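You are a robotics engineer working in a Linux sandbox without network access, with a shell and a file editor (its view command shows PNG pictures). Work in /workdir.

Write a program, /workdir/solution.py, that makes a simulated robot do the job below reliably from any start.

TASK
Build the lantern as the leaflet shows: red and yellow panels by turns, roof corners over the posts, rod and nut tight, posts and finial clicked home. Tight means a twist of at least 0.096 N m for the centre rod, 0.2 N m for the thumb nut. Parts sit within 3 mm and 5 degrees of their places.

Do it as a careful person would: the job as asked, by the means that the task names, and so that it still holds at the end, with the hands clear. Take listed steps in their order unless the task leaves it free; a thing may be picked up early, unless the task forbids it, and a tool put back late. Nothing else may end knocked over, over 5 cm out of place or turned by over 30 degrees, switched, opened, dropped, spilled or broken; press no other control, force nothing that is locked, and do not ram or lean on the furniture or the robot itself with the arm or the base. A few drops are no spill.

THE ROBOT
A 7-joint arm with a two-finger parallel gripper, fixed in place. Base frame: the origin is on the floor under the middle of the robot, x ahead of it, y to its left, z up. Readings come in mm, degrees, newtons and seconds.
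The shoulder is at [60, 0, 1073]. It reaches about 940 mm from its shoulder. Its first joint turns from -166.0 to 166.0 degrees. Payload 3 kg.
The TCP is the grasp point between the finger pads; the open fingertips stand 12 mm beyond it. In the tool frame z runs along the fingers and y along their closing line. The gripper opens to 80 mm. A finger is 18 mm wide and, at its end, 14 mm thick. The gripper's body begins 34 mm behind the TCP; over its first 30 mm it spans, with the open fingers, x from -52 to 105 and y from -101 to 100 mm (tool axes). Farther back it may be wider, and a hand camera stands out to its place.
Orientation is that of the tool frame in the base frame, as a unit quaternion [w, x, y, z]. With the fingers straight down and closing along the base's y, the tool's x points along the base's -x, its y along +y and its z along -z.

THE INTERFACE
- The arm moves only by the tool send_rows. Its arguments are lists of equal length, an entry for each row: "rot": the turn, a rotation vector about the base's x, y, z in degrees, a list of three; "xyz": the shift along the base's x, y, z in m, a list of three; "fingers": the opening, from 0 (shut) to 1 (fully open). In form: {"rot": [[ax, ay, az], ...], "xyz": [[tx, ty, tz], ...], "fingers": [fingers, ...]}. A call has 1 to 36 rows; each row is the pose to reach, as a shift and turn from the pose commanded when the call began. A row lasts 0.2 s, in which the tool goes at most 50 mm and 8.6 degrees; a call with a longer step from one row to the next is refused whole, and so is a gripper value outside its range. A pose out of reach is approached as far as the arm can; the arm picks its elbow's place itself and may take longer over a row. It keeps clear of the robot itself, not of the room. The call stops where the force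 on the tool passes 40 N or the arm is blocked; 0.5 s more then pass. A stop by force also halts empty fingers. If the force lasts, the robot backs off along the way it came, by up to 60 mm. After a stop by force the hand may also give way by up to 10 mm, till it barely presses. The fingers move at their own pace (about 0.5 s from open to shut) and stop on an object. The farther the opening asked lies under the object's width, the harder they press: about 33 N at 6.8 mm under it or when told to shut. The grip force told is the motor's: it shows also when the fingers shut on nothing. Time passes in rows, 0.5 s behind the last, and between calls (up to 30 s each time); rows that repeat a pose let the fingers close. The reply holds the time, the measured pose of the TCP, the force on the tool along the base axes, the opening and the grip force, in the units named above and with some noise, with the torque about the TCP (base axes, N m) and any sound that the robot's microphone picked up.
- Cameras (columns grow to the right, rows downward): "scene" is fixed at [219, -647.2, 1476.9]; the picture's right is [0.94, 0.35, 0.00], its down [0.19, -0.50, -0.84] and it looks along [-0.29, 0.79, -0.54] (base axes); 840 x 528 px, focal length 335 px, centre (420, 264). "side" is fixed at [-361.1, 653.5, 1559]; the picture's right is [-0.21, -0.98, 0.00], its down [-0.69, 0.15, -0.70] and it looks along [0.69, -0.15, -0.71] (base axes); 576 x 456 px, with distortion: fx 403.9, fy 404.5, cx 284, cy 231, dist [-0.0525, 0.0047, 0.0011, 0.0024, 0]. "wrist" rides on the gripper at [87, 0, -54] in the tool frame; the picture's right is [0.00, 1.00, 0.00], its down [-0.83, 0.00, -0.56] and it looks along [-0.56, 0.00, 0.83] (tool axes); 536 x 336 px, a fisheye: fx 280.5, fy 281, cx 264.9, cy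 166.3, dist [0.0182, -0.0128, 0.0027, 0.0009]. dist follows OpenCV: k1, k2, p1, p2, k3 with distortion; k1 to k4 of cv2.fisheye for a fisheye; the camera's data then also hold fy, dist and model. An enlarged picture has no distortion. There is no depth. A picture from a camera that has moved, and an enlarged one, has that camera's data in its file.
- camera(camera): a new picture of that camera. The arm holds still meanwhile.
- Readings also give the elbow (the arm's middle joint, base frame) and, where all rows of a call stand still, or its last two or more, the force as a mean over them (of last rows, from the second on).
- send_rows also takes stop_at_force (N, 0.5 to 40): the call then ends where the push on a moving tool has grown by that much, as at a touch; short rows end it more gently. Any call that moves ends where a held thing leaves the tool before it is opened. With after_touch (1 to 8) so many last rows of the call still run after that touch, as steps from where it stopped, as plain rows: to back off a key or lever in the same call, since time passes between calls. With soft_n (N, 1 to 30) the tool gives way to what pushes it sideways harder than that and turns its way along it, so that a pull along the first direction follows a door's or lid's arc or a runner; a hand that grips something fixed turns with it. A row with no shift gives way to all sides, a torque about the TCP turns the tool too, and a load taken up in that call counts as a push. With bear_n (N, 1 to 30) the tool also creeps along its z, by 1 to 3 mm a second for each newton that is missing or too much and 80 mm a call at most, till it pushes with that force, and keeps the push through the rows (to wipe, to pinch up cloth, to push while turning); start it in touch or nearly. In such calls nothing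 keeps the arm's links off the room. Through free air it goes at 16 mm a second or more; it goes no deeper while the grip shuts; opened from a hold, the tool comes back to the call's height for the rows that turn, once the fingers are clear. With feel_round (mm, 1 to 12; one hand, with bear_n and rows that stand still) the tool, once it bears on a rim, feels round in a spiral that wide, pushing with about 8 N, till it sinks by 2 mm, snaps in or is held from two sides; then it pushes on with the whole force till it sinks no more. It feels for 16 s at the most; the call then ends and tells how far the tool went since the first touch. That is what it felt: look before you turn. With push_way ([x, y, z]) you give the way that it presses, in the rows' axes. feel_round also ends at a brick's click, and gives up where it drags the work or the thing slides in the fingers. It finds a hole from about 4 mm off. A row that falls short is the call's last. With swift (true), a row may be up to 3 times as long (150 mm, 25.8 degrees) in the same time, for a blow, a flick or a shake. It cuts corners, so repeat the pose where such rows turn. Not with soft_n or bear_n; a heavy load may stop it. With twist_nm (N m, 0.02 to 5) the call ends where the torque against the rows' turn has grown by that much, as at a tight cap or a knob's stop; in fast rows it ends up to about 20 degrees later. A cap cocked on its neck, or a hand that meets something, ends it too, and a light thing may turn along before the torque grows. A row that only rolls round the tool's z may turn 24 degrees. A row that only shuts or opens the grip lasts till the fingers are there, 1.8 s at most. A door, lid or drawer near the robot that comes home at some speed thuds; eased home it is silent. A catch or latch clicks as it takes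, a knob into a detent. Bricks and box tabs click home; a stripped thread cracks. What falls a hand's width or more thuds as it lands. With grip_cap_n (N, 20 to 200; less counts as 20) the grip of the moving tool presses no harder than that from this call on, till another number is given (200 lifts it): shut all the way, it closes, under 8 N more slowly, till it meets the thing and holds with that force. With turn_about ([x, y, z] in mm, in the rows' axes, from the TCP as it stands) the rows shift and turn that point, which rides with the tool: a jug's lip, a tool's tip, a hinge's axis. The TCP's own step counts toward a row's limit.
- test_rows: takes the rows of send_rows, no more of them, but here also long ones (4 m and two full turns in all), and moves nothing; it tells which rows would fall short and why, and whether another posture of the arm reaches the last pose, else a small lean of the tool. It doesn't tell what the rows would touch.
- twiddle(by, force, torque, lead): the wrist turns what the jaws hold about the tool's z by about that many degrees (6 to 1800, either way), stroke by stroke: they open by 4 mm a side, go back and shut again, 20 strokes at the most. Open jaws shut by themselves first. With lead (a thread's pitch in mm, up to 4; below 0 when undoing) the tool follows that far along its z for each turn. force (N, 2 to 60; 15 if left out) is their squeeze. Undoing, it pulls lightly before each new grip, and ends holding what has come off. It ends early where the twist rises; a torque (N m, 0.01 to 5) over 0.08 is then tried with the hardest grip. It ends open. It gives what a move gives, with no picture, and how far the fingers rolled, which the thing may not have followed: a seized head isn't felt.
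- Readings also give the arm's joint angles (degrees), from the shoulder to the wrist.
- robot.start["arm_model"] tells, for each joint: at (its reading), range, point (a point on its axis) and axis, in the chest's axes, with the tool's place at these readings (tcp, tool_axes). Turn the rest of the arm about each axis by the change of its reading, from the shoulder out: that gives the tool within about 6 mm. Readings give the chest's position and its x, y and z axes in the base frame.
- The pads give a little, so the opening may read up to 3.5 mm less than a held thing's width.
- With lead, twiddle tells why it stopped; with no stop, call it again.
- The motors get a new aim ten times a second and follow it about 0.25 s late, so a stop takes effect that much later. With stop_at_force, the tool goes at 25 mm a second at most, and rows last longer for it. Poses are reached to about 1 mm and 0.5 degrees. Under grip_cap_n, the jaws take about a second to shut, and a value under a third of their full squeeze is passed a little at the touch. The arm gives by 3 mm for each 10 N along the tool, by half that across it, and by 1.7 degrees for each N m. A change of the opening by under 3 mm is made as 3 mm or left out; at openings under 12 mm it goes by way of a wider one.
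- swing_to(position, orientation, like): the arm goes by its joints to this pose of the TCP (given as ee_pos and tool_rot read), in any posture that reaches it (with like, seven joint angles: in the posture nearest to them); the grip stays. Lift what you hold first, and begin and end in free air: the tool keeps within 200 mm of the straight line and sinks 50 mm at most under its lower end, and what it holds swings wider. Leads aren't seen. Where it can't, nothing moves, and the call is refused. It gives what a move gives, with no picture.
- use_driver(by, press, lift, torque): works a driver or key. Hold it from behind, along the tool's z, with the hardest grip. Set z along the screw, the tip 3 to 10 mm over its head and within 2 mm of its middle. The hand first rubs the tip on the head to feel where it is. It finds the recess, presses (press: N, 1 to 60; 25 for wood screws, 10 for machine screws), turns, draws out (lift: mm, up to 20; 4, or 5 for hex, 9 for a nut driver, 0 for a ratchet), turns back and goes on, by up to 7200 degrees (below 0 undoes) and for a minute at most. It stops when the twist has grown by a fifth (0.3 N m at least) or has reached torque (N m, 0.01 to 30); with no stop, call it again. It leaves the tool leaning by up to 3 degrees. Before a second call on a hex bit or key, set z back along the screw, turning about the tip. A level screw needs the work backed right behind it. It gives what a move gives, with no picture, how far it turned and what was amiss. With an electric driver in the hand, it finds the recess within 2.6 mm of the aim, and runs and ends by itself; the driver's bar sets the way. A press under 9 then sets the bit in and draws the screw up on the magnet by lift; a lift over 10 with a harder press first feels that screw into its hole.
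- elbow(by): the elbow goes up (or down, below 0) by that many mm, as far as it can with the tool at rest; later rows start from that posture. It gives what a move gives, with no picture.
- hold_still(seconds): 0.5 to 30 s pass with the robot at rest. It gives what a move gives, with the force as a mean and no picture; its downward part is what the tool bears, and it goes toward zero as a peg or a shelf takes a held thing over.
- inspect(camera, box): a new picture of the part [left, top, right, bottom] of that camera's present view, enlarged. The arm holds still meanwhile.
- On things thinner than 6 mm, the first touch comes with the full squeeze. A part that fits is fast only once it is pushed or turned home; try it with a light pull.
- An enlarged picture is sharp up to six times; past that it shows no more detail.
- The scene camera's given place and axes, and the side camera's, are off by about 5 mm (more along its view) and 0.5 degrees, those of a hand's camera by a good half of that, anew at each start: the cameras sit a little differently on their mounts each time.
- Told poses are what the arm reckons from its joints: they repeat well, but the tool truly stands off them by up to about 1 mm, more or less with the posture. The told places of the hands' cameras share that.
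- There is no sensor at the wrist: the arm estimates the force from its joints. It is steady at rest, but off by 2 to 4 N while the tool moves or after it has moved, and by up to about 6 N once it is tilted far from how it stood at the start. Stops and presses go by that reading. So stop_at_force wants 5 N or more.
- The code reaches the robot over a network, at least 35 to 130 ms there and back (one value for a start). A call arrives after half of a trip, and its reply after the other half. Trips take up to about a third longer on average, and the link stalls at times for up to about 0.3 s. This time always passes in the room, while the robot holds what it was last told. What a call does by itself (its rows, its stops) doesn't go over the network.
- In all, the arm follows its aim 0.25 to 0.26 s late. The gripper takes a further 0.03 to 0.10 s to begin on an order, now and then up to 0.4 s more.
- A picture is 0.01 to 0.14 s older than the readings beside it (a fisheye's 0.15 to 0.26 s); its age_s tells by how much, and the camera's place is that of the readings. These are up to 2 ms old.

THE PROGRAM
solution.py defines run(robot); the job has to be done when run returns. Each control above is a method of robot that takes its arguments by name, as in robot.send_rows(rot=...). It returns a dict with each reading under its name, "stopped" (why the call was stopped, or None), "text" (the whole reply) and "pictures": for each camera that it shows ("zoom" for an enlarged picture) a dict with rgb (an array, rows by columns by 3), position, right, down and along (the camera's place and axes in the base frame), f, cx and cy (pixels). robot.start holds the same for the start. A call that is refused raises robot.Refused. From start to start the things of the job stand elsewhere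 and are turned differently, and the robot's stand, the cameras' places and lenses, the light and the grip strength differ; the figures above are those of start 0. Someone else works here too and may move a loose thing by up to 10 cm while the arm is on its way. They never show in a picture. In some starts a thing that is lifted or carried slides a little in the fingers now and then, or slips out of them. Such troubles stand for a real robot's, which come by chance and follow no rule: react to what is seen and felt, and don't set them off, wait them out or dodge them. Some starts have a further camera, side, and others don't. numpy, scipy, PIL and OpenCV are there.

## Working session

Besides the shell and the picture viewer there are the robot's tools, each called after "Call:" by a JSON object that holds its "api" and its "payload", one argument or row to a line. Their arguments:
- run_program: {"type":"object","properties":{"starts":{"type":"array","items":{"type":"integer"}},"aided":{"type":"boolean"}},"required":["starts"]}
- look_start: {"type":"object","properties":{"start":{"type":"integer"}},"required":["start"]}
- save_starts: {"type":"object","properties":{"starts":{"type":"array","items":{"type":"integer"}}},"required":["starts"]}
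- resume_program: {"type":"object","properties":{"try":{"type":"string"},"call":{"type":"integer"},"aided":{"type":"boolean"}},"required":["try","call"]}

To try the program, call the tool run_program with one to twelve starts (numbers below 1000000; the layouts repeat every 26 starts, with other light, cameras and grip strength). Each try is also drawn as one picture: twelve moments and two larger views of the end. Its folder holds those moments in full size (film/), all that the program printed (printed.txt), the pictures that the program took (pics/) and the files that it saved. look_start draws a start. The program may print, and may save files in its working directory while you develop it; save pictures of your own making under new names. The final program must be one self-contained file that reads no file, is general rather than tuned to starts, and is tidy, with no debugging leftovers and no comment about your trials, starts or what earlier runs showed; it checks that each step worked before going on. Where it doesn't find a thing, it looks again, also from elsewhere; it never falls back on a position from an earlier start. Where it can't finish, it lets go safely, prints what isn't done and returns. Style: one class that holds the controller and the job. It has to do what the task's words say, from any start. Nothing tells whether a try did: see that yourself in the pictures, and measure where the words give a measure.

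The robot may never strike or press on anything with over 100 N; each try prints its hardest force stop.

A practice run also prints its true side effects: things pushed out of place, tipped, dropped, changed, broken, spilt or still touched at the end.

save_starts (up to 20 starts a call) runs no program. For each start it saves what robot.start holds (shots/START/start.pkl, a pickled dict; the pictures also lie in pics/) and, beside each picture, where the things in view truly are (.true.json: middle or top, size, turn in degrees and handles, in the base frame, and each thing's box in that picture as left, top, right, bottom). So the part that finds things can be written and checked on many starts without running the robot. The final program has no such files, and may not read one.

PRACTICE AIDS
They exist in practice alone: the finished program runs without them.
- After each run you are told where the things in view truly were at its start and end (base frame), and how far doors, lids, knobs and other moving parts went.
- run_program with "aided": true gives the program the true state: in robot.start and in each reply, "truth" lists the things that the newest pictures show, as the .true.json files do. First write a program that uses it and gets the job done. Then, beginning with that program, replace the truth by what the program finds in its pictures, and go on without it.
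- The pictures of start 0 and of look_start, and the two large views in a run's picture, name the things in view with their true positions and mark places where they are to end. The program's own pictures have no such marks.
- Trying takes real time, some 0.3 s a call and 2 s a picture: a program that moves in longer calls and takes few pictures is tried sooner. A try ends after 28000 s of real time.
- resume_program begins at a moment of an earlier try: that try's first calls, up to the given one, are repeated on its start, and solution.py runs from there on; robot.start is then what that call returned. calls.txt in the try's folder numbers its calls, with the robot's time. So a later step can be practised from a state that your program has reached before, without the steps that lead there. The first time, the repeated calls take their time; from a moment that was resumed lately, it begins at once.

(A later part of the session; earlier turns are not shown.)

Call:
{"api": "run_program", "payload": {
  "starts": [1,3,20,0,2,4,5,6],
  "aided": true
}}

```text
start 1: the program ran to its end; ended at 1493 s after 688 calls; force stops 0; side effects: none; picture: runs/038_start1/film.png
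truly, at the start (base frame, mm): lantern base middle [573.0, 429.0, 763.0], turned 6.0 degrees; red panel middle [711.0, 322.0, 814.0], turned -135.0 degrees; yellow panel middle [817.0, 215.0, 814.0], turned -135.0 degrees; red panel middle [746.0, 286.0, 814.0], turned -135.0 degrees; yellow panel middle [852.0, 180.0, 814.0], turned -135.0 degrees; red panel middle [781.0, 251.0, 814.0], turned -135.0 degrees; yellow panel middle [887.0, 145.0, 814.0], turned -135.0 degrees; tube lamp middle [776.0, 114.0, 785.0], turned 148.0 degrees; spoked top frame middle [651.0, 170.0, 760.0], turned -45.0 degrees; lantern roof middle [304.0, 530.0, 772.0], turned -45.0 degrees; centre rod middle [241.0, 686.0, 848.0], turned 45.0 degrees; thumb nut middle [725.0, 18.0, 754.0], turned 45.0 degrees; roof finial middle [167.0, 581.0, 759.0], turned -122.0 degrees; corner post middle [294.0, 753.0, 820.0], turned 45.0 degrees; corner post middle [329.0, 718.0, 820.0], turned 45.0 degrees; corner post middle [364.0, 682.0, 820.0], turned 45.0 degrees
truly, at the end (base frame, mm): lantern base middle [573.0, 428.0, 763.0], turned 6.0 degrees; red panel middle [627.0, 468.0, 822.0], turned -54.0 degrees; yellow panel middle [566.0, 496.0, 822.0], turned -174.0 degrees; red panel middle [511.0, 455.0, 822.0], turned -114.0 degrees; yellow panel middle [634.0, 401.0, 822.0], turned -114.0 degrees; red panel middle [580.0, 361.0, 822.0], turned -174.0 degrees; yellow panel middle [518.0, 388.0, 822.0], turned -54.0 degrees; tube lamp middle [574.0, 428.0, 811.0], turned -177.0 degrees; spoked top frame middle [572.0, 429.0, 896.0], turned 6.0 degrees; lantern roof middle [573.0, 428.0, 925.0], turned -54.0 degrees; centre rod middle [573.0, 428.0, 875.0], turned 132.0 degrees;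 thumb nut middle [573.0, 428.0, 955.0], turned 153.0 degrees; roof finial middle [573.0, 428.0, 981.0], turned -140.0 degrees; corner post middle [541.0, 357.0, 828.0], turned 6.0 degrees; corner post middle [495.0, 420.0, 828.0], turned 21.0 degrees; corner post middle [619.0, 365.0, 828.0], turned 21.0 degrees
Trying again, as the finial has shifted in the fingers.
Trying again, as the finial has shifted in the fingers.
Trying again, as the finial has shifted in the fingers.
DONE
step 18 real 2667 s sim 1493.2

start 3: the program ran to its end; ended at 1479 s after 669 calls; force stops 0; side effects: none; picture: runs/038_start3/film.png
truly, at the start (base frame, mm): lantern base middle [401.0, 460.0, 763.0], turned -156.0 degrees; red panel middle [534.0, 357.0, 814.0], turned -135.0 degrees; yellow panel middle [640.0, 251.0, 814.0], turned -135.0 degrees; red panel middle [569.0, 322.0, 814.0], turned -135.0 degrees; yellow panel middle [675.0, 216.0, 814.0], turned -135.0 degrees; red panel middle [605.0, 286.0, 814.0], turned -135.0 degrees; yellow panel middle [711.0, 180.0, 814.0], turned -135.0 degrees; tube lamp middle [599.0, 81.0, 785.0], turned 66.0 degrees; spoked top frame middle [474.0, 205.0, 760.0], turned -45.0 degrees; lantern roof middle [109.0, 567.0, 772.0], turned -121.0 degrees; centre rod middle [64.0, 721.0, 848.0], turned 45.0 degrees; thumb nut middle [548.0, 53.0, 754.0], turned 45.0 degrees; roof finial middle [-10.0, 647.0, 764.0], turned 45.0 degrees; corner post middle [117.0, 788.0, 820.0], turned 45.0 degrees; corner post middle [152.0, 753.0, 820.0], turned 45.0 degrees; corner post middle [188.0, 718.0, 820.0], turned 45.0 degrees
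truly, at the end (base frame, mm): lantern base middle [400.0, 461.0, 763.0], turned -155.0 degrees; red panel middle [439.0, 517.0, 822.0], turned -35.0 degrees; yellow panel middle [467.0, 455.0, 822.0], turned -95.0 degrees; red panel middle [428.0, 400.0, 822.0], turned -155.0 degrees; yellow panel middle [371.0, 522.0, 822.0], turned -155.0 degrees; red panel middle [333.0, 467.0, 822.0], turned -95.0 degrees; yellow panel middle [361.0, 406.0, 822.0], turned -35.0 degrees; tube lamp middle [399.0, 462.0, 811.0], turned 106.0 degrees; spoked top frame middle [400.0, 461.0, 896.0], turned -35.0 degrees; lantern roof middle [401.0, 462.0, 925.0], turned -158.0 degrees; centre rod middle [400.0, 461.0, 875.0], turned 119.0 degrees; thumb nut middle [400.0, 461.0, 955.0], turned 169.0 degrees; roof finial middle [400.0, 461.0, 981.0], turned -8.0 degrees; corner post middle [329.0, 429.0, 828.0], turned 23.0 degrees; corner post middle [393.0, 384.0, 828.0], turned 8.0 degrees; corner post middle [336.0, 506.0, 828.0], turned 23.0 degrees
Trying again, as the nut does not go in.
DONE
step 18 real 2676 s sim 1479.2

start 20: the program ran to its end; ended at 1401 s after 654 calls; force stops 0; side effects: none; picture: runs/038_start20/film.png
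truly, at the start (base frame, mm): lantern base middle [730.0, -39.0, 763.0], turned -3.0 degrees; red panel middle [772.0, -224.0, 814.0], turned -179.0 degrees; yellow panel middle [774.0, -374.0, 814.0], turned -179.0 degrees; red panel middle [773.0, -274.0, 814.0], turned -179.0 degrees; yellow panel middle [775.0, -424.0, 814.0], turned -179.0 degrees; red panel middle [774.0, -324.0, 814.0], turned -179.0 degrees; yellow panel middle [776.0, -474.0, 814.0], turned -179.0 degrees; tube lamp middle [699.0, -428.0, 785.0], turned 0.0 degrees; spoked top frame middle [623.0, -291.0, 760.0], turned -89.0 degrees; lantern roof middle [647.0, 198.0, 772.0], turned -87.0 degrees; centre rod middle [703.0, 357.0, 848.0], turned 3.0 degrees; thumb nut middle [576.0, -426.0, 754.0], turned 145.0 degrees; roof finial middle [576.0, 332.0, 759.0], turned 95.0 degrees; corner post middle [787.0, 371.0, 820.0], turned 3.0 degrees; corner post middle [790.0, 322.0, 820.0], turned 3.0 degrees; corner post middle [793.0, 272.0, 820.0], turned 3.0 degrees
truly, at the end (base frame, mm): lantern base middle [729.0, -40.0, 763.0], turned -3.0 degrees; red panel middle [789.0, -10.0, 822.0], turned 117.0 degrees; yellow panel middle [785.0, -77.0, 822.0], turned -124.0 degrees; red panel middle [725.0, -107.0, 822.0], turned 177.0 degrees; yellow panel middle [733.0, 30.0, 822.0], turned 177.0 degrees; red panel middle [672.0, -4.0, 822.0], turned -123.0 degrees; yellow panel middle [669.0, -71.0, 822.0], turned 117.0 degrees; tube lamp middle [729.0, -41.0, 811.0], turned -15.0 degrees; spoked top frame middle [729.0, -40.0, 896.0], turned -63.0 degrees; lantern roof middle [729.0, -41.0, 925.0], turned -123.0 degrees; centre rod middle [729.0, -40.0, 875.0], turned 72.0 degrees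; thumb nut middle [729.0, -40.0, 955.0], turned -112.0 degrees; roof finial middle [729.0, -40.0, 981.0], turned 93.0 degrees; corner post middle [651.0, -36.0, 828.0], turned -33.0 degrees; corner post middle [694.0, 30.0, 828.0], turned -49.0 degrees; corner post middle [687.0, -105.0, 828.0], turned -33.0 degrees
Trying again, as the yellow panel met something.
DONE
step 18 real 2661 s sim 1400.6

start 0: the program ran to its end; ended at 1369 s after 649 calls; force stops 0; side effects: none; picture: runs/038_start0/film.png
truly, at the start (base frame, mm): lantern base middle [444.0, 513.0, 763.0], turned -124.0 degrees; red panel middle [595.0, 412.0, 814.0], turned -133.0 degrees; yellow panel middle [704.0, 309.0, 814.0], turned -133.0 degrees; red panel middle [632.0, 378.0, 814.0], turned -133.0 degrees; yellow panel middle [741.0, 274.0, 814.0], turned -133.0 degrees; red panel middle [668.0, 343.0, 814.0], turned -133.0 degrees; yellow panel middle [777.0, 240.0, 814.0], turned -133.0 degrees; tube lamp middle [638.0, 130.0, 785.0], turned 79.0 degrees; spoked top frame middle [539.0, 258.0, 760.0], turned -43.0 degrees; lantern roof middle [198.0, 636.0, 772.0], turned -46.0 degrees; centre rod middle [137.0, 793.0, 848.0], turned 44.0 degrees; thumb nut middle [602.0, 85.0, 754.0], turned 56.0 degrees; roof finial middle [34.0, 696.0, 759.0], turned -135.0 degrees; corner post middle [191.0, 859.0, 820.0], turned 44.0 degrees; corner post middle [226.0, 823.0, 820.0], turned 44.0 degrees; corner post middle [260.0, 787.0, 820.0], turned 44.0 degrees
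truly, at the end (base frame, mm): lantern base middle [444.0, 512.0, 763.0], turned -124.0 degrees; red panel middle [504.0, 542.0, 822.0], turned -64.0 degrees; yellow panel middle [448.0, 580.0, 822.0], turned 176.0 degrees; red panel middle [388.0, 550.0, 822.0], turned -124.0 degrees; yellow panel middle [500.0, 475.0, 822.0], turned -124.0 degrees; red panel middle [440.0, 445.0, 822.0], turned 176.0 degrees; yellow panel middle [383.0, 482.0, 822.0], turned -64.0 degrees; tube lamp middle [445.0, 512.0, 811.0], turned 121.0 degrees; spoked top frame middle [445.0, 512.0, 896.0], turned -64.0 degrees; lantern roof middle [445.0, 512.0, 925.0], turned -64.0 degrees; centre rod middle [444.0, 512.0, 875.0], turned 127.0 degrees; thumb nut middle [444.0, 512.0, 955.0], turned 163.0 degrees; roof finial middle [444.0, 512.0, 981.0], turned -142.0 degrees; corner post middle [401.0, 448.0, 828.0], turned 9.0 degrees; corner post middle [366.0, 517.0, 828.0], turned 10.0 degrees; corner post middle [478.0, 442.0, 828.0], turned 26.0 degrees
Trying again, as the finial does not go in.
DONE
step 18 real 2525 s sim 1369.2

start 2: the program ran to its end; ended at 1584 s after 774 calls; force stops 0; side effects: none; picture: runs/038_start2/film.png
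truly, at the start (base frame, mm): lantern base middle [408.0, 456.0, 763.0], turned -49.0 degrees; red panel middle [569.0, 392.0, 814.0], turned -135.0 degrees; yellow panel middle [675.0, 286.0, 814.0], turned -135.0 degrees; red panel middle [605.0, 357.0, 814.0], turned -135.0 degrees; yellow panel middle [711.0, 251.0, 814.0], turned -135.0 degrees; red panel middle [640.0, 322.0, 814.0], turned -135.0 degrees; yellow panel middle [746.0, 216.0, 814.0], turned -135.0 degrees; tube lamp middle [683.0, 177.0, 785.0], turned -90.0 degrees; spoked top frame middle [509.0, 240.0, 760.0], turned -45.0 degrees; lantern roof middle [189.0, 616.0, 772.0], turned -41.0 degrees; centre rod middle [114.0, 767.0, 848.0], turned 49.0 degrees; thumb nut middle [610.0, 155.0, 754.0], turned 115.0 degrees; roof finial middle [53.0, 668.0, 759.0], turned -149.0 degrees; corner post middle [162.0, 837.0, 820.0], turned 49.0 degrees; corner post middle [200.0, 805.0, 820.0], turned 49.0 degrees; corner post middle [238.0, 772.0, 820.0], turned 49.0 degrees
truly, at the end (base frame, mm): lantern base middle [409.0, 455.0, 763.0], turned -49.0 degrees; red panel middle [460.0, 499.0, 822.0], turned -49.0 degrees; yellow panel middle [397.0, 522.0, 822.0], turned -169.0 degrees; red panel middle [345.0, 477.0, 822.0], turned -109.0 degrees; yellow panel middle [470.0, 433.0, 822.0], turned -109.0 degrees; red panel middle [421.0, 389.0, 822.0], turned -169.0 degrees; yellow panel middle [358.0, 411.0, 822.0], turned -49.0 degrees; tube lamp middle [410.0, 455.0, 811.0], turned -65.0 degrees; spoked top frame middle [410.0, 455.0, 896.0], turned -49.0 degrees; lantern roof middle [409.0, 455.0, 925.0], turned -49.0 degrees; centre rod middle [409.0, 455.0, 875.0], turned 126.0 degrees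; thumb nut middle [409.0, 455.0, 955.0], turned -168.0 degrees; roof finial middle [371.0, 336.0, 751.0], turned 96.0 degrees; corner post middle [383.0, 382.0, 828.0], turned 25.0 degrees; corner post middle [332.0, 441.0, 828.0], turned 25.0 degrees; corner post middle [460.0, 396.0, 828.0], turned 25.0 degrees
Trying again, as the nut does not go in.
Trying again, as the finial is not where it was.
Trying again, as the finial has shifted in the fingers.
Trying again, as the finial does not click.
Trying again, as the arm finds no way to take the finial.
Trying again, as the arm finds no way to take the finial.
Trying again, as the arm finds no way to take the finial.
ine 1292, in build
    self.fill(kind, seat)
    ~~~~~~~~~^^^^^^^^^^^^
  File "solution.py", line 1402, in fill
    s.save('step%02d'%(s.step+1)); s.step+=1; log('--- step',s.step,kind,'at',p6(seat)); LanternBuilder.fill(s,kind,seat)
                                                                                         ~~~~~~~~~~~~~~~~~~~^^^^^^^^^^^^^
  File "solution.py", line 1279, in fill
    raise RuntimeError(f"the {kind} could not be fitted")
RuntimeError: the finial could not be fitted

step 18 real 2833 s sim 1584.4

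start 4: the program ran to its end; ended at 1395 s after 636 calls; force stops 0; side effects: none; picture: runs/038_start4/film.png
truly, at the start (base frame, mm): lantern base middle [379.0, 477.0, 763.0], turned -52.0 degrees; red panel middle [569.0, 392.0, 814.0], turned -135.0 degrees; yellow panel middle [675.0, 286.0, 814.0], turned -135.0 degrees; red panel middle [605.0, 357.0, 814.0], turned -135.0 degrees; yellow panel middle [711.0, 251.0, 814.0], turned -135.0 degrees; red panel middle [640.0, 322.0, 814.0], turned -135.0 degrees; yellow panel middle [746.0, 216.0, 814.0], turned -135.0 degrees; tube lamp middle [680.0, 163.0, 785.0], turned 57.0 degrees; spoked top frame middle [509.0, 240.0, 760.0], turned -45.0 degrees; lantern roof middle [167.0, 611.0, 772.0], turned 128.0 degrees; centre rod middle [99.0, 757.0, 848.0], turned 45.0 degrees; thumb nut middle [577.0, 119.0, 754.0], turned 65.0 degrees; roof finial middle [25.0, 682.0, 764.0], turned 45.0 degrees; corner post middle [152.0, 824.0, 820.0], turned 45.0 degrees; corner post middle [187.0, 788.0, 820.0], turned 45.0 degrees; corner post middle [223.0, 753.0, 820.0], turned 45.0 degrees
truly, at the end (base frame, mm): lantern base middle [380.0, 477.0, 763.0], turned -52.0 degrees; red panel middle [433.0, 518.0, 822.0], turned -52.0 degrees; yellow panel middle [370.0, 544.0, 822.0], turned -172.0 degrees; red panel middle [317.0, 503.0, 822.0], turned -112.0 degrees; yellow panel middle [442.0, 452.0, 822.0], turned -112.0 degrees; red panel middle [389.0, 410.0, 822.0], turned -172.0 degrees; yellow panel middle [327.0, 435.0, 822.0], turned -52.0 degrees; tube lamp middle [381.0, 477.0, 811.0], turned 80.0 degrees; spoked top frame middle [380.0, 477.0, 896.0], turned -52.0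 degrees; lantern roof middle [380.0, 477.0, 925.0], turned 127.0 degrees; centre rod middle [380.0, 477.0, 875.0], turned 132.0 degrees; thumb nut middle [380.0, 477.0, 955.0], turned -156.0 degrees; roof finial middle [380.0, 477.0, 981.0], turned 25.0 degrees; corner post middle [350.0, 405.0, 828.0], turned 5.0 degrees; corner post middle [302.0, 466.0, 828.0], turned 5.0 degrees; corner post middle [428.0, 416.0, 828.0], turned 20.0 degrees
Trying again, as the finial is not where it was.
DONE
step 18 real 2438 s sim 1394.7

start 5: the program ran to its end; ended at 1396 s after 651 calls; force stops 0; side effects: none; picture: runs/038_start5/film.png
truly, at the start (base frame, mm): lantern base middle [509.0, 417.0, 763.0], turned -44.0 degrees; red panel middle [668.0, 347.0, 814.0], turned -135.0 degrees; yellow panel middle [775.0, 241.0, 814.0], turned -135.0 degrees; red panel middle [704.0, 312.0, 814.0], turned -135.0 degrees; yellow panel middle [811.0, 206.0, 814.0], turned -135.0 degrees; red panel middle [739.0, 276.0, 814.0], turned -135.0 degrees; yellow panel middle [846.0, 171.0, 814.0], turned -135.0 degrees; tube lamp middle [734.0, 83.0, 785.0], turned 115.0 degrees; spoked top frame middle [609.0, 194.0, 760.0], turned -45.0 degrees; lantern roof middle [246.0, 588.0, 772.0], turned 46.0 degrees; centre rod middle [205.0, 721.0, 848.0], turned 45.0 degrees; thumb nut middle [662.0, 65.0, 754.0], turned 22.0 degrees; roof finial middle [131.0, 647.0, 764.0], turned 45.0 degrees; corner post middle [258.0, 788.0, 820.0], turned 45.0 degrees; corner post middle [293.0, 753.0, 820.0], turned 45.0 degrees; corner post middle [329.0, 718.0, 820.0], turned 45.0 degrees
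truly, at the end (base frame, mm): lantern base middle [510.0, 417.0, 763.0], turned -44.0 degrees; red panel middle [556.0, 466.0, 822.0], turned -44.0 degrees; yellow panel middle [575.0, 400.0, 822.0], turned -104.0 degrees; red panel middle [528.0, 352.0, 822.0], turned -164.0 degrees; yellow panel middle [491.0, 482.0, 822.0], turned -164.0 degrees; red panel middle [444.0, 433.0, 822.0], turned -104.0 degrees; yellow panel middle [463.0, 368.0, 822.0], turned -44.0 degrees; tube lamp middle [510.0, 416.0, 811.0], turned 145.0 degrees; spoked top frame middle [510.0, 417.0, 896.0], turned 16.0 degrees; lantern roof middle [510.0, 417.0, 925.0], turned 16.0 degrees; centre rod middle [510.0, 417.0, 875.0], turned 115.0 degrees; thumb nut middle [510.0, 417.0, 955.0], turned 103.0 degrees; roof finial middle [510.0, 417.0, 981.0], turned 1.0 degrees; corner post middle [435.0, 395.0, 828.0], turned 31.0 degrees; corner post middle [491.0, 341.0, 828.0], turned 16.0 degrees; corner post middle [453.0, 471.0, 828.0], turned 31.0 degrees
DONE
step 18 real 2583 s sim 1395.7

start 6: the program ran to its end; ended at 1526 s after 776 calls; force stops 0; side effects: none; picture: runs/038_start6/film.png
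truly, at the start (base frame, mm): lantern base middle [496.0, 475.0, 763.0], turned 142.0 degrees; red panel middle [640.0, 394.0, 814.0], turned -126.0 degrees; yellow panel middle [761.0, 305.0, 814.0], turned -126.0 degrees; red panel middle [681.0, 364.0, 814.0], turned -126.0 degrees; yellow panel middle [802.0, 276.0, 814.0], turned -126.0 degrees; red panel middle [721.0, 335.0, 814.0], turned -126.0 degrees; yellow panel middle [842.0, 246.0, 814.0], turned -126.0 degrees; tube lamp middle [754.0, 201.0, 785.0], turned -161.0 degrees; spoked top frame middle [604.0, 235.0, 760.0], turned -36.0 degrees; lantern roof middle [253.0, 631.0, 772.0], turned -47.0 degrees; centre rod middle [196.0, 789.0, 848.0], turned 43.0 degrees; thumb nut middle [705.0, 126.0, 754.0], turned -4.0 degrees; roof finial middle [88.0, 667.0, 759.0], turned -88.0 degrees; corner post middle [251.0, 854.0, 820.0], turned 43.0 degrees; corner post middle [285.0, 817.0, 820.0], turned 43.0 degrees; corner post middle [319.0, 780.0, 820.0], turned 43.0 degrees
truly, at the end (base frame, mm): lantern base middle [496.0, 476.0, 763.0], turned 142.0 degrees; red panel middle [537.0, 529.0, 822.0], turned -38.0 degrees; yellow panel middle [563.0, 466.0, 822.0], turned -98.0 degrees; red panel middle [521.0, 413.0, 822.0], turned -158.0 degrees; yellow panel middle [471.0, 536.0, 822.0], turned -158.0 degrees; red panel middle [429.0, 485.0, 822.0], turned -98.0 degrees; yellow panel middle [454.0, 423.0, 822.0], turned -38.0 degrees; tube lamp middle [497.0, 476.0, 811.0], turned -124.0 degrees; spoked top frame middle [496.0, 476.0, 896.0], turned 22.0 degrees; lantern roof middle [496.0, 477.0, 925.0], turned -98.0 degrees; centre rod middle [496.0, 476.0, 875.0], turned 130.0 degrees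; thumb nut middle [496.0, 476.0, 955.0], turned 115.0 degrees; roof finial middle [496.0, 476.0, 981.0], turned -103.0 degrees; corner post middle [424.0, 446.0, 828.0], turned 7.0 degrees; corner post middle [485.0, 399.0, 828.0], turned 22.0 degrees; corner post middle [435.0, 524.0, 828.0], turned -8.0 degrees
Trying again, as the finial does not go in.
Trying again, as the finial does not go in.
Trying again, as the finial has shifted in the fingers.
DONE
step 18 real 2759 s sim 1526.1
```

```bash
cd /workdir; rm -rf src_old; cp -r src src_old; ./sm 038 | sed 's/call [0-9]* real.*//; s/PRESS[^>]*>[^<|]*/PRESS /g'; ./lg 038_start2 18 | cut -c1-150 | head -50
```

```text
038_start0 |1ro|2la|3po|4po|5po|6po|7po|8po|9re|10re|11re|12ye|13ye|14ye|15fr|16ro|17nu|18fi NOENTRY <finial does not go in.> <DONE> 
038_start1 |1ro|2la|3po|4po|5po|6po|7po|8po|9re|10re|11re t3|12ye|13ye|14ye|15fr|16ro|17nu t3|18fi <finial has shifted in the fingers.> <finial has shifted in the fingers.> <finial has shifted in the fingers.> <DONE> 
038_start2 |1ro|2la|3po|4po|5po|6po|7po|8po|9re|10re t3|11re|12ye|13ye|14ye|15fr|16ro t4|17nu NOENTRY <nut does not go in.> t3|18fi <finial is not where it was.> <finial has shifted in the fingers.> t2 #735heard: thud <PRESS <finial does not click.> <arm finds no way to take the finial.> <arm finds no way to take the finial.> <arm finds no way to take the finial.> <ine 1292, in build> 
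038_start20 |1ro|2la|3po|4po|5po|6po|7po|8po|9re|10re|11re|12ye <yellow panel met something.>|13ye|14ye|15fr|16ro|17nu t5|18fi <DONE> 
038_start3 |1ro|2la|3po|4po|5po|6po|7po|8po|9re|10re|11re|12ye|13ye|14ye|15fr t5|16ro|17nu NOENTRY <nut does not go in.>|18fi <DONE> 
038_start4 |1ro|2la|3po|4po|5po|6po|7po|8po|9re|10re|11re|12ye|13ye|14ye|15fr|16ro|17nu t3|18fi <finial is not where it was.> <DONE> 
038_start5 |1ro|2la|3po|4po|5po|6po|7po|8po|9re t3|10re|11re t3|12ye|13ye|14ye|15fr|16ro t3|17nu|18fi <DONE> 
038_start6 |1ro|2la|3po|4po|5po|6po|7po|8po|9re|10re|11re|12ye|13ye|14ye|15fr|16ro|17nu|18fi NOENTRY <finial does not go in.> NOENTRY <finial does not go in.> <finial has shifted in the fingers.> <DONE> 
--- step 18 finial at [0 0 224.3 | 0 0 0]
 search114 #681 finial 0.45 [42.3 660.0 747.4 | -12.0 59.2 20.8] true-fit [-1.5 -1.6 3.4] tilt 81/60.0 yaw -83 1.6s
 fit115 #681 finial q=0.51 seen 0.87 d [0 0.1 -0.2 | 0.6 -0.8 -0.4] true-fit [-1.5 -1.7 3.6] tilt 81/59.1 yaw -83
 plan finial pick [ 36. 15. -67.] 657 tests 1 0.6s
 fit116 #684 finial q=0.41 seen 0.86 d [-0.7 -0.3 0 | 0 0 0.1] true-fit [-0.8 -1.4 3.6] tilt 81/59.1 yaw -83
!! Trying again, as the finial is not where it was.
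 search117 #690 finial 0.40 [42.3 660.0 747.6 | -12.0 59.2 20.7] true-fit [-1.4 -1.6 3.2] tilt 81/60.0 yaw -83 1.7s
 search118 #694 finial 0.63 [42.5 659.8 747.6 | -12.3 59.1 21.3] true-fit [-1.6 -1.5 3.1] tilt 81/60.0 yaw -83 3.1s
 fit119 #694 finial q=0.66 seen 0.88 d [0 -0.1 0.1 | -1.1 2.4 0.1] true-fit [-1.6 -1.4 3.1] tilt 81/62.6 yaw -83
 plan finial pick [ 39. 17. -66.] 668 tests 1 0.6s
 fit120 #697 finial q=0.47 seen 0.86 d [-1.1 -0.6 0 | 0 0 -0.5] true-fit [-0.6 -0.7 3.1] tilt 81/62.6 yaw -83
 picked #701 w 21.4 g 28
 fit121 #703 lantern q=0.71 seen 0.56 d [0.2 -0.2 0.1 | 0 0 -0.1] true-fit [-1. 1. 0.] tilt 0/0.0 yaw -49
 fit122 #704 finial held q=0.50 seen 0.79 d [0 0.3 -0.6 | 0 0 0] foot [-0. 0.3 -0.6] first 0.50 true-fit [-1.2 -1.1 2.1] tilt 54/35.2 yaw -88
 fit123 #707 lantern q=0.67 seen 0.47 d [-0.7 0.8 0 | 0 0 0] true-fit [-0.3 0.2 0. ] tilt 0/0.0 yaw -49
 fit124 #708 finial held q=0.48 seen 0.82 d [0.9 -0.1 0.2 | 0.1 -8.8 0] foot [0. 0. 0.] first 0.45 true-fit [-1.2 -3.3 0.6] tilt 20/8.6 yaw -83
!! Trying again, as the finial has shifted in the fingers.
 fit125 #711 lantern q=0.78 seen 0.56 d [0.9 -0.2 0.2 | 0 0 0] true-fit [-1.2 0.4 -0.1] tilt 0/0.0 yaw -49
 fit126 #712 finial held q=0.51 seen 0.79 d [-0.3 0.1 0.2 | 0 0.4 0] foot [-0.1 0.1 0.1] first 0.51 true-fit [ 0.1 -1.3 1.9] tilt 54/35.5 yaw -53
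 fit127 #715 lantern q=0.69 seen 0.47 d [-1.0 0.3 -0.2 | 0 0 0] true-fit [-0.2 0.1 0. ] tilt 0/0.0 yaw -49
 fit128 #716 finial held q=0.52 seen 0.81 d [0 0.1 0.3 | -0.1 -4.1 0] foot [-1.9 0.2 0.8] first 0.40 true-fit [-0.6 -3.1 1.1] tilt 19/3.7 yaw -83
 put [ 5. -16. 18.] 442
 entered #729 gate 6 at [ 0.7 -0. ] calls 12 3.3>11.6 3.3>3.6
 #735 send_rows {}: heard: thud
!! PRESS 3.0>3.5 -6.0>-1.6 -9.0>-1.7 -12.0>-3.2 -3.2>-3.3
!! Trying again, as the finial does not click.
 fit129 #744 finial q=0.09 seen 0.78 d [0.5 -0.3 -0.4 | 0.1 0.1 0] true-fit [ -38.7 -118.6 -229.4] tilt 81/0.1 yaw 96
 search130 #748 finial 00 None 0s
 search131 #752 finial 0.50 [386.1 331.5 747.9 | -82.8 11.7 143.4] true-fit [-1.4 0.5 -5.1] tilt 81/60.0 yaw 96 2.8s
 fit132 #752 finial q=0.55 seen 0.90 d [0.1 0 0.2 | -0.9 -2.4 -0.4] true-fit [-1.5 0.4 -5.3] tilt 81/62.6 yaw 96
!! Trying again, as the arm finds no way to take the finial.
 search133 #758 finial 0.35 [385.6 331.7 747.6 | -86.9 5.4 150.4] true-fit [-0.4 2.6 -4.9] tilt 81/60.0 yaw 96 1.7s
 search134 #762 finial 0.54 [386.4 331.5 747.5 | -87.0 5.2 150.7] true-fit [-1.3 2.8 -4.7] tilt 81/60.0 yaw 96 2.9s
 fit135 #762 finial q=0.66 seen 0.86 d [0.1 0.1 -0.2 | -0.3 -0.1 -0.4] true-fit [-1.4 2.7 -4.6] tilt 81/60.1 yaw 96
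!! Trying again, as the arm finds no way to take the finial.
 search136 #768 finial 0.33 [386.1 331.7 748.3 | -87.8 3.9 152.0] true-fit [-0.8 3.1 -5.5] tilt 81/60.0 yaw 96 1.7s
 search137 #772 finial 0.50 [386.5 331.5 747.6 | -86.9 5.3 150.6] true-fit [-1.3 2.8 -4.8] tilt 81/60.0 yaw 96 3.1s
 fit138 #772 finial q=0.67 seen 0.86 d [-0.4 0.6 -1.0 | -3.0 -7.7 -3.4] true-fit [-1. 2.2 -3.8] tilt 81/68.1 yaw 96
!! Trying again, as the arm finds no way to take the finial.
!! ine 1292, in build
 self.fill(kind, seat)
 ~~~~~~~~~^^^^^^^^^^^^
 File "solution.py", line 1402, in fill
 s.save('step%02d'%(s.step+1)); s.step+=1; log('--- step',s.step,kind,'at',p6(seat)); LanternBuilder.fill(s,kind,seat)
 ~~~~~~~~~~~~~~~~~~~^^^^^^^^^^^^^
 File "solution.py", line 1279, in fill
 raise RuntimeError(f"the {kind} could not be fitted")
RuntimeError: the finial could not be fitted
```

```bash
cd /workdir && ls && wc -l src/*
```

```text
__pycache__
build.sh
cs.py
dbg.py
dev.py
lantern.py
lay.py
lg
log.txt
m1.txt
m2.txt
mk.sh
mock.py
mont.py
p1.py
pf.py
pics
prof.py
runs
shots
show.py
sm
solution.py
src
src_old
start0
t1.py
t2.py
t3.py
t4.py
t5.py
t6.py
t7.py
t8.py
t9.py
v
vis.py
  145 src/a_geo.py
   56 src/b2_handling.py
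  154 src/b_shapes.py
  212 src/c_sight.py
  347 src/d_class.py
  155 src/e_job.py
  225 src/f_steps.py
  130 src/z_dev.py
 1424 total
```

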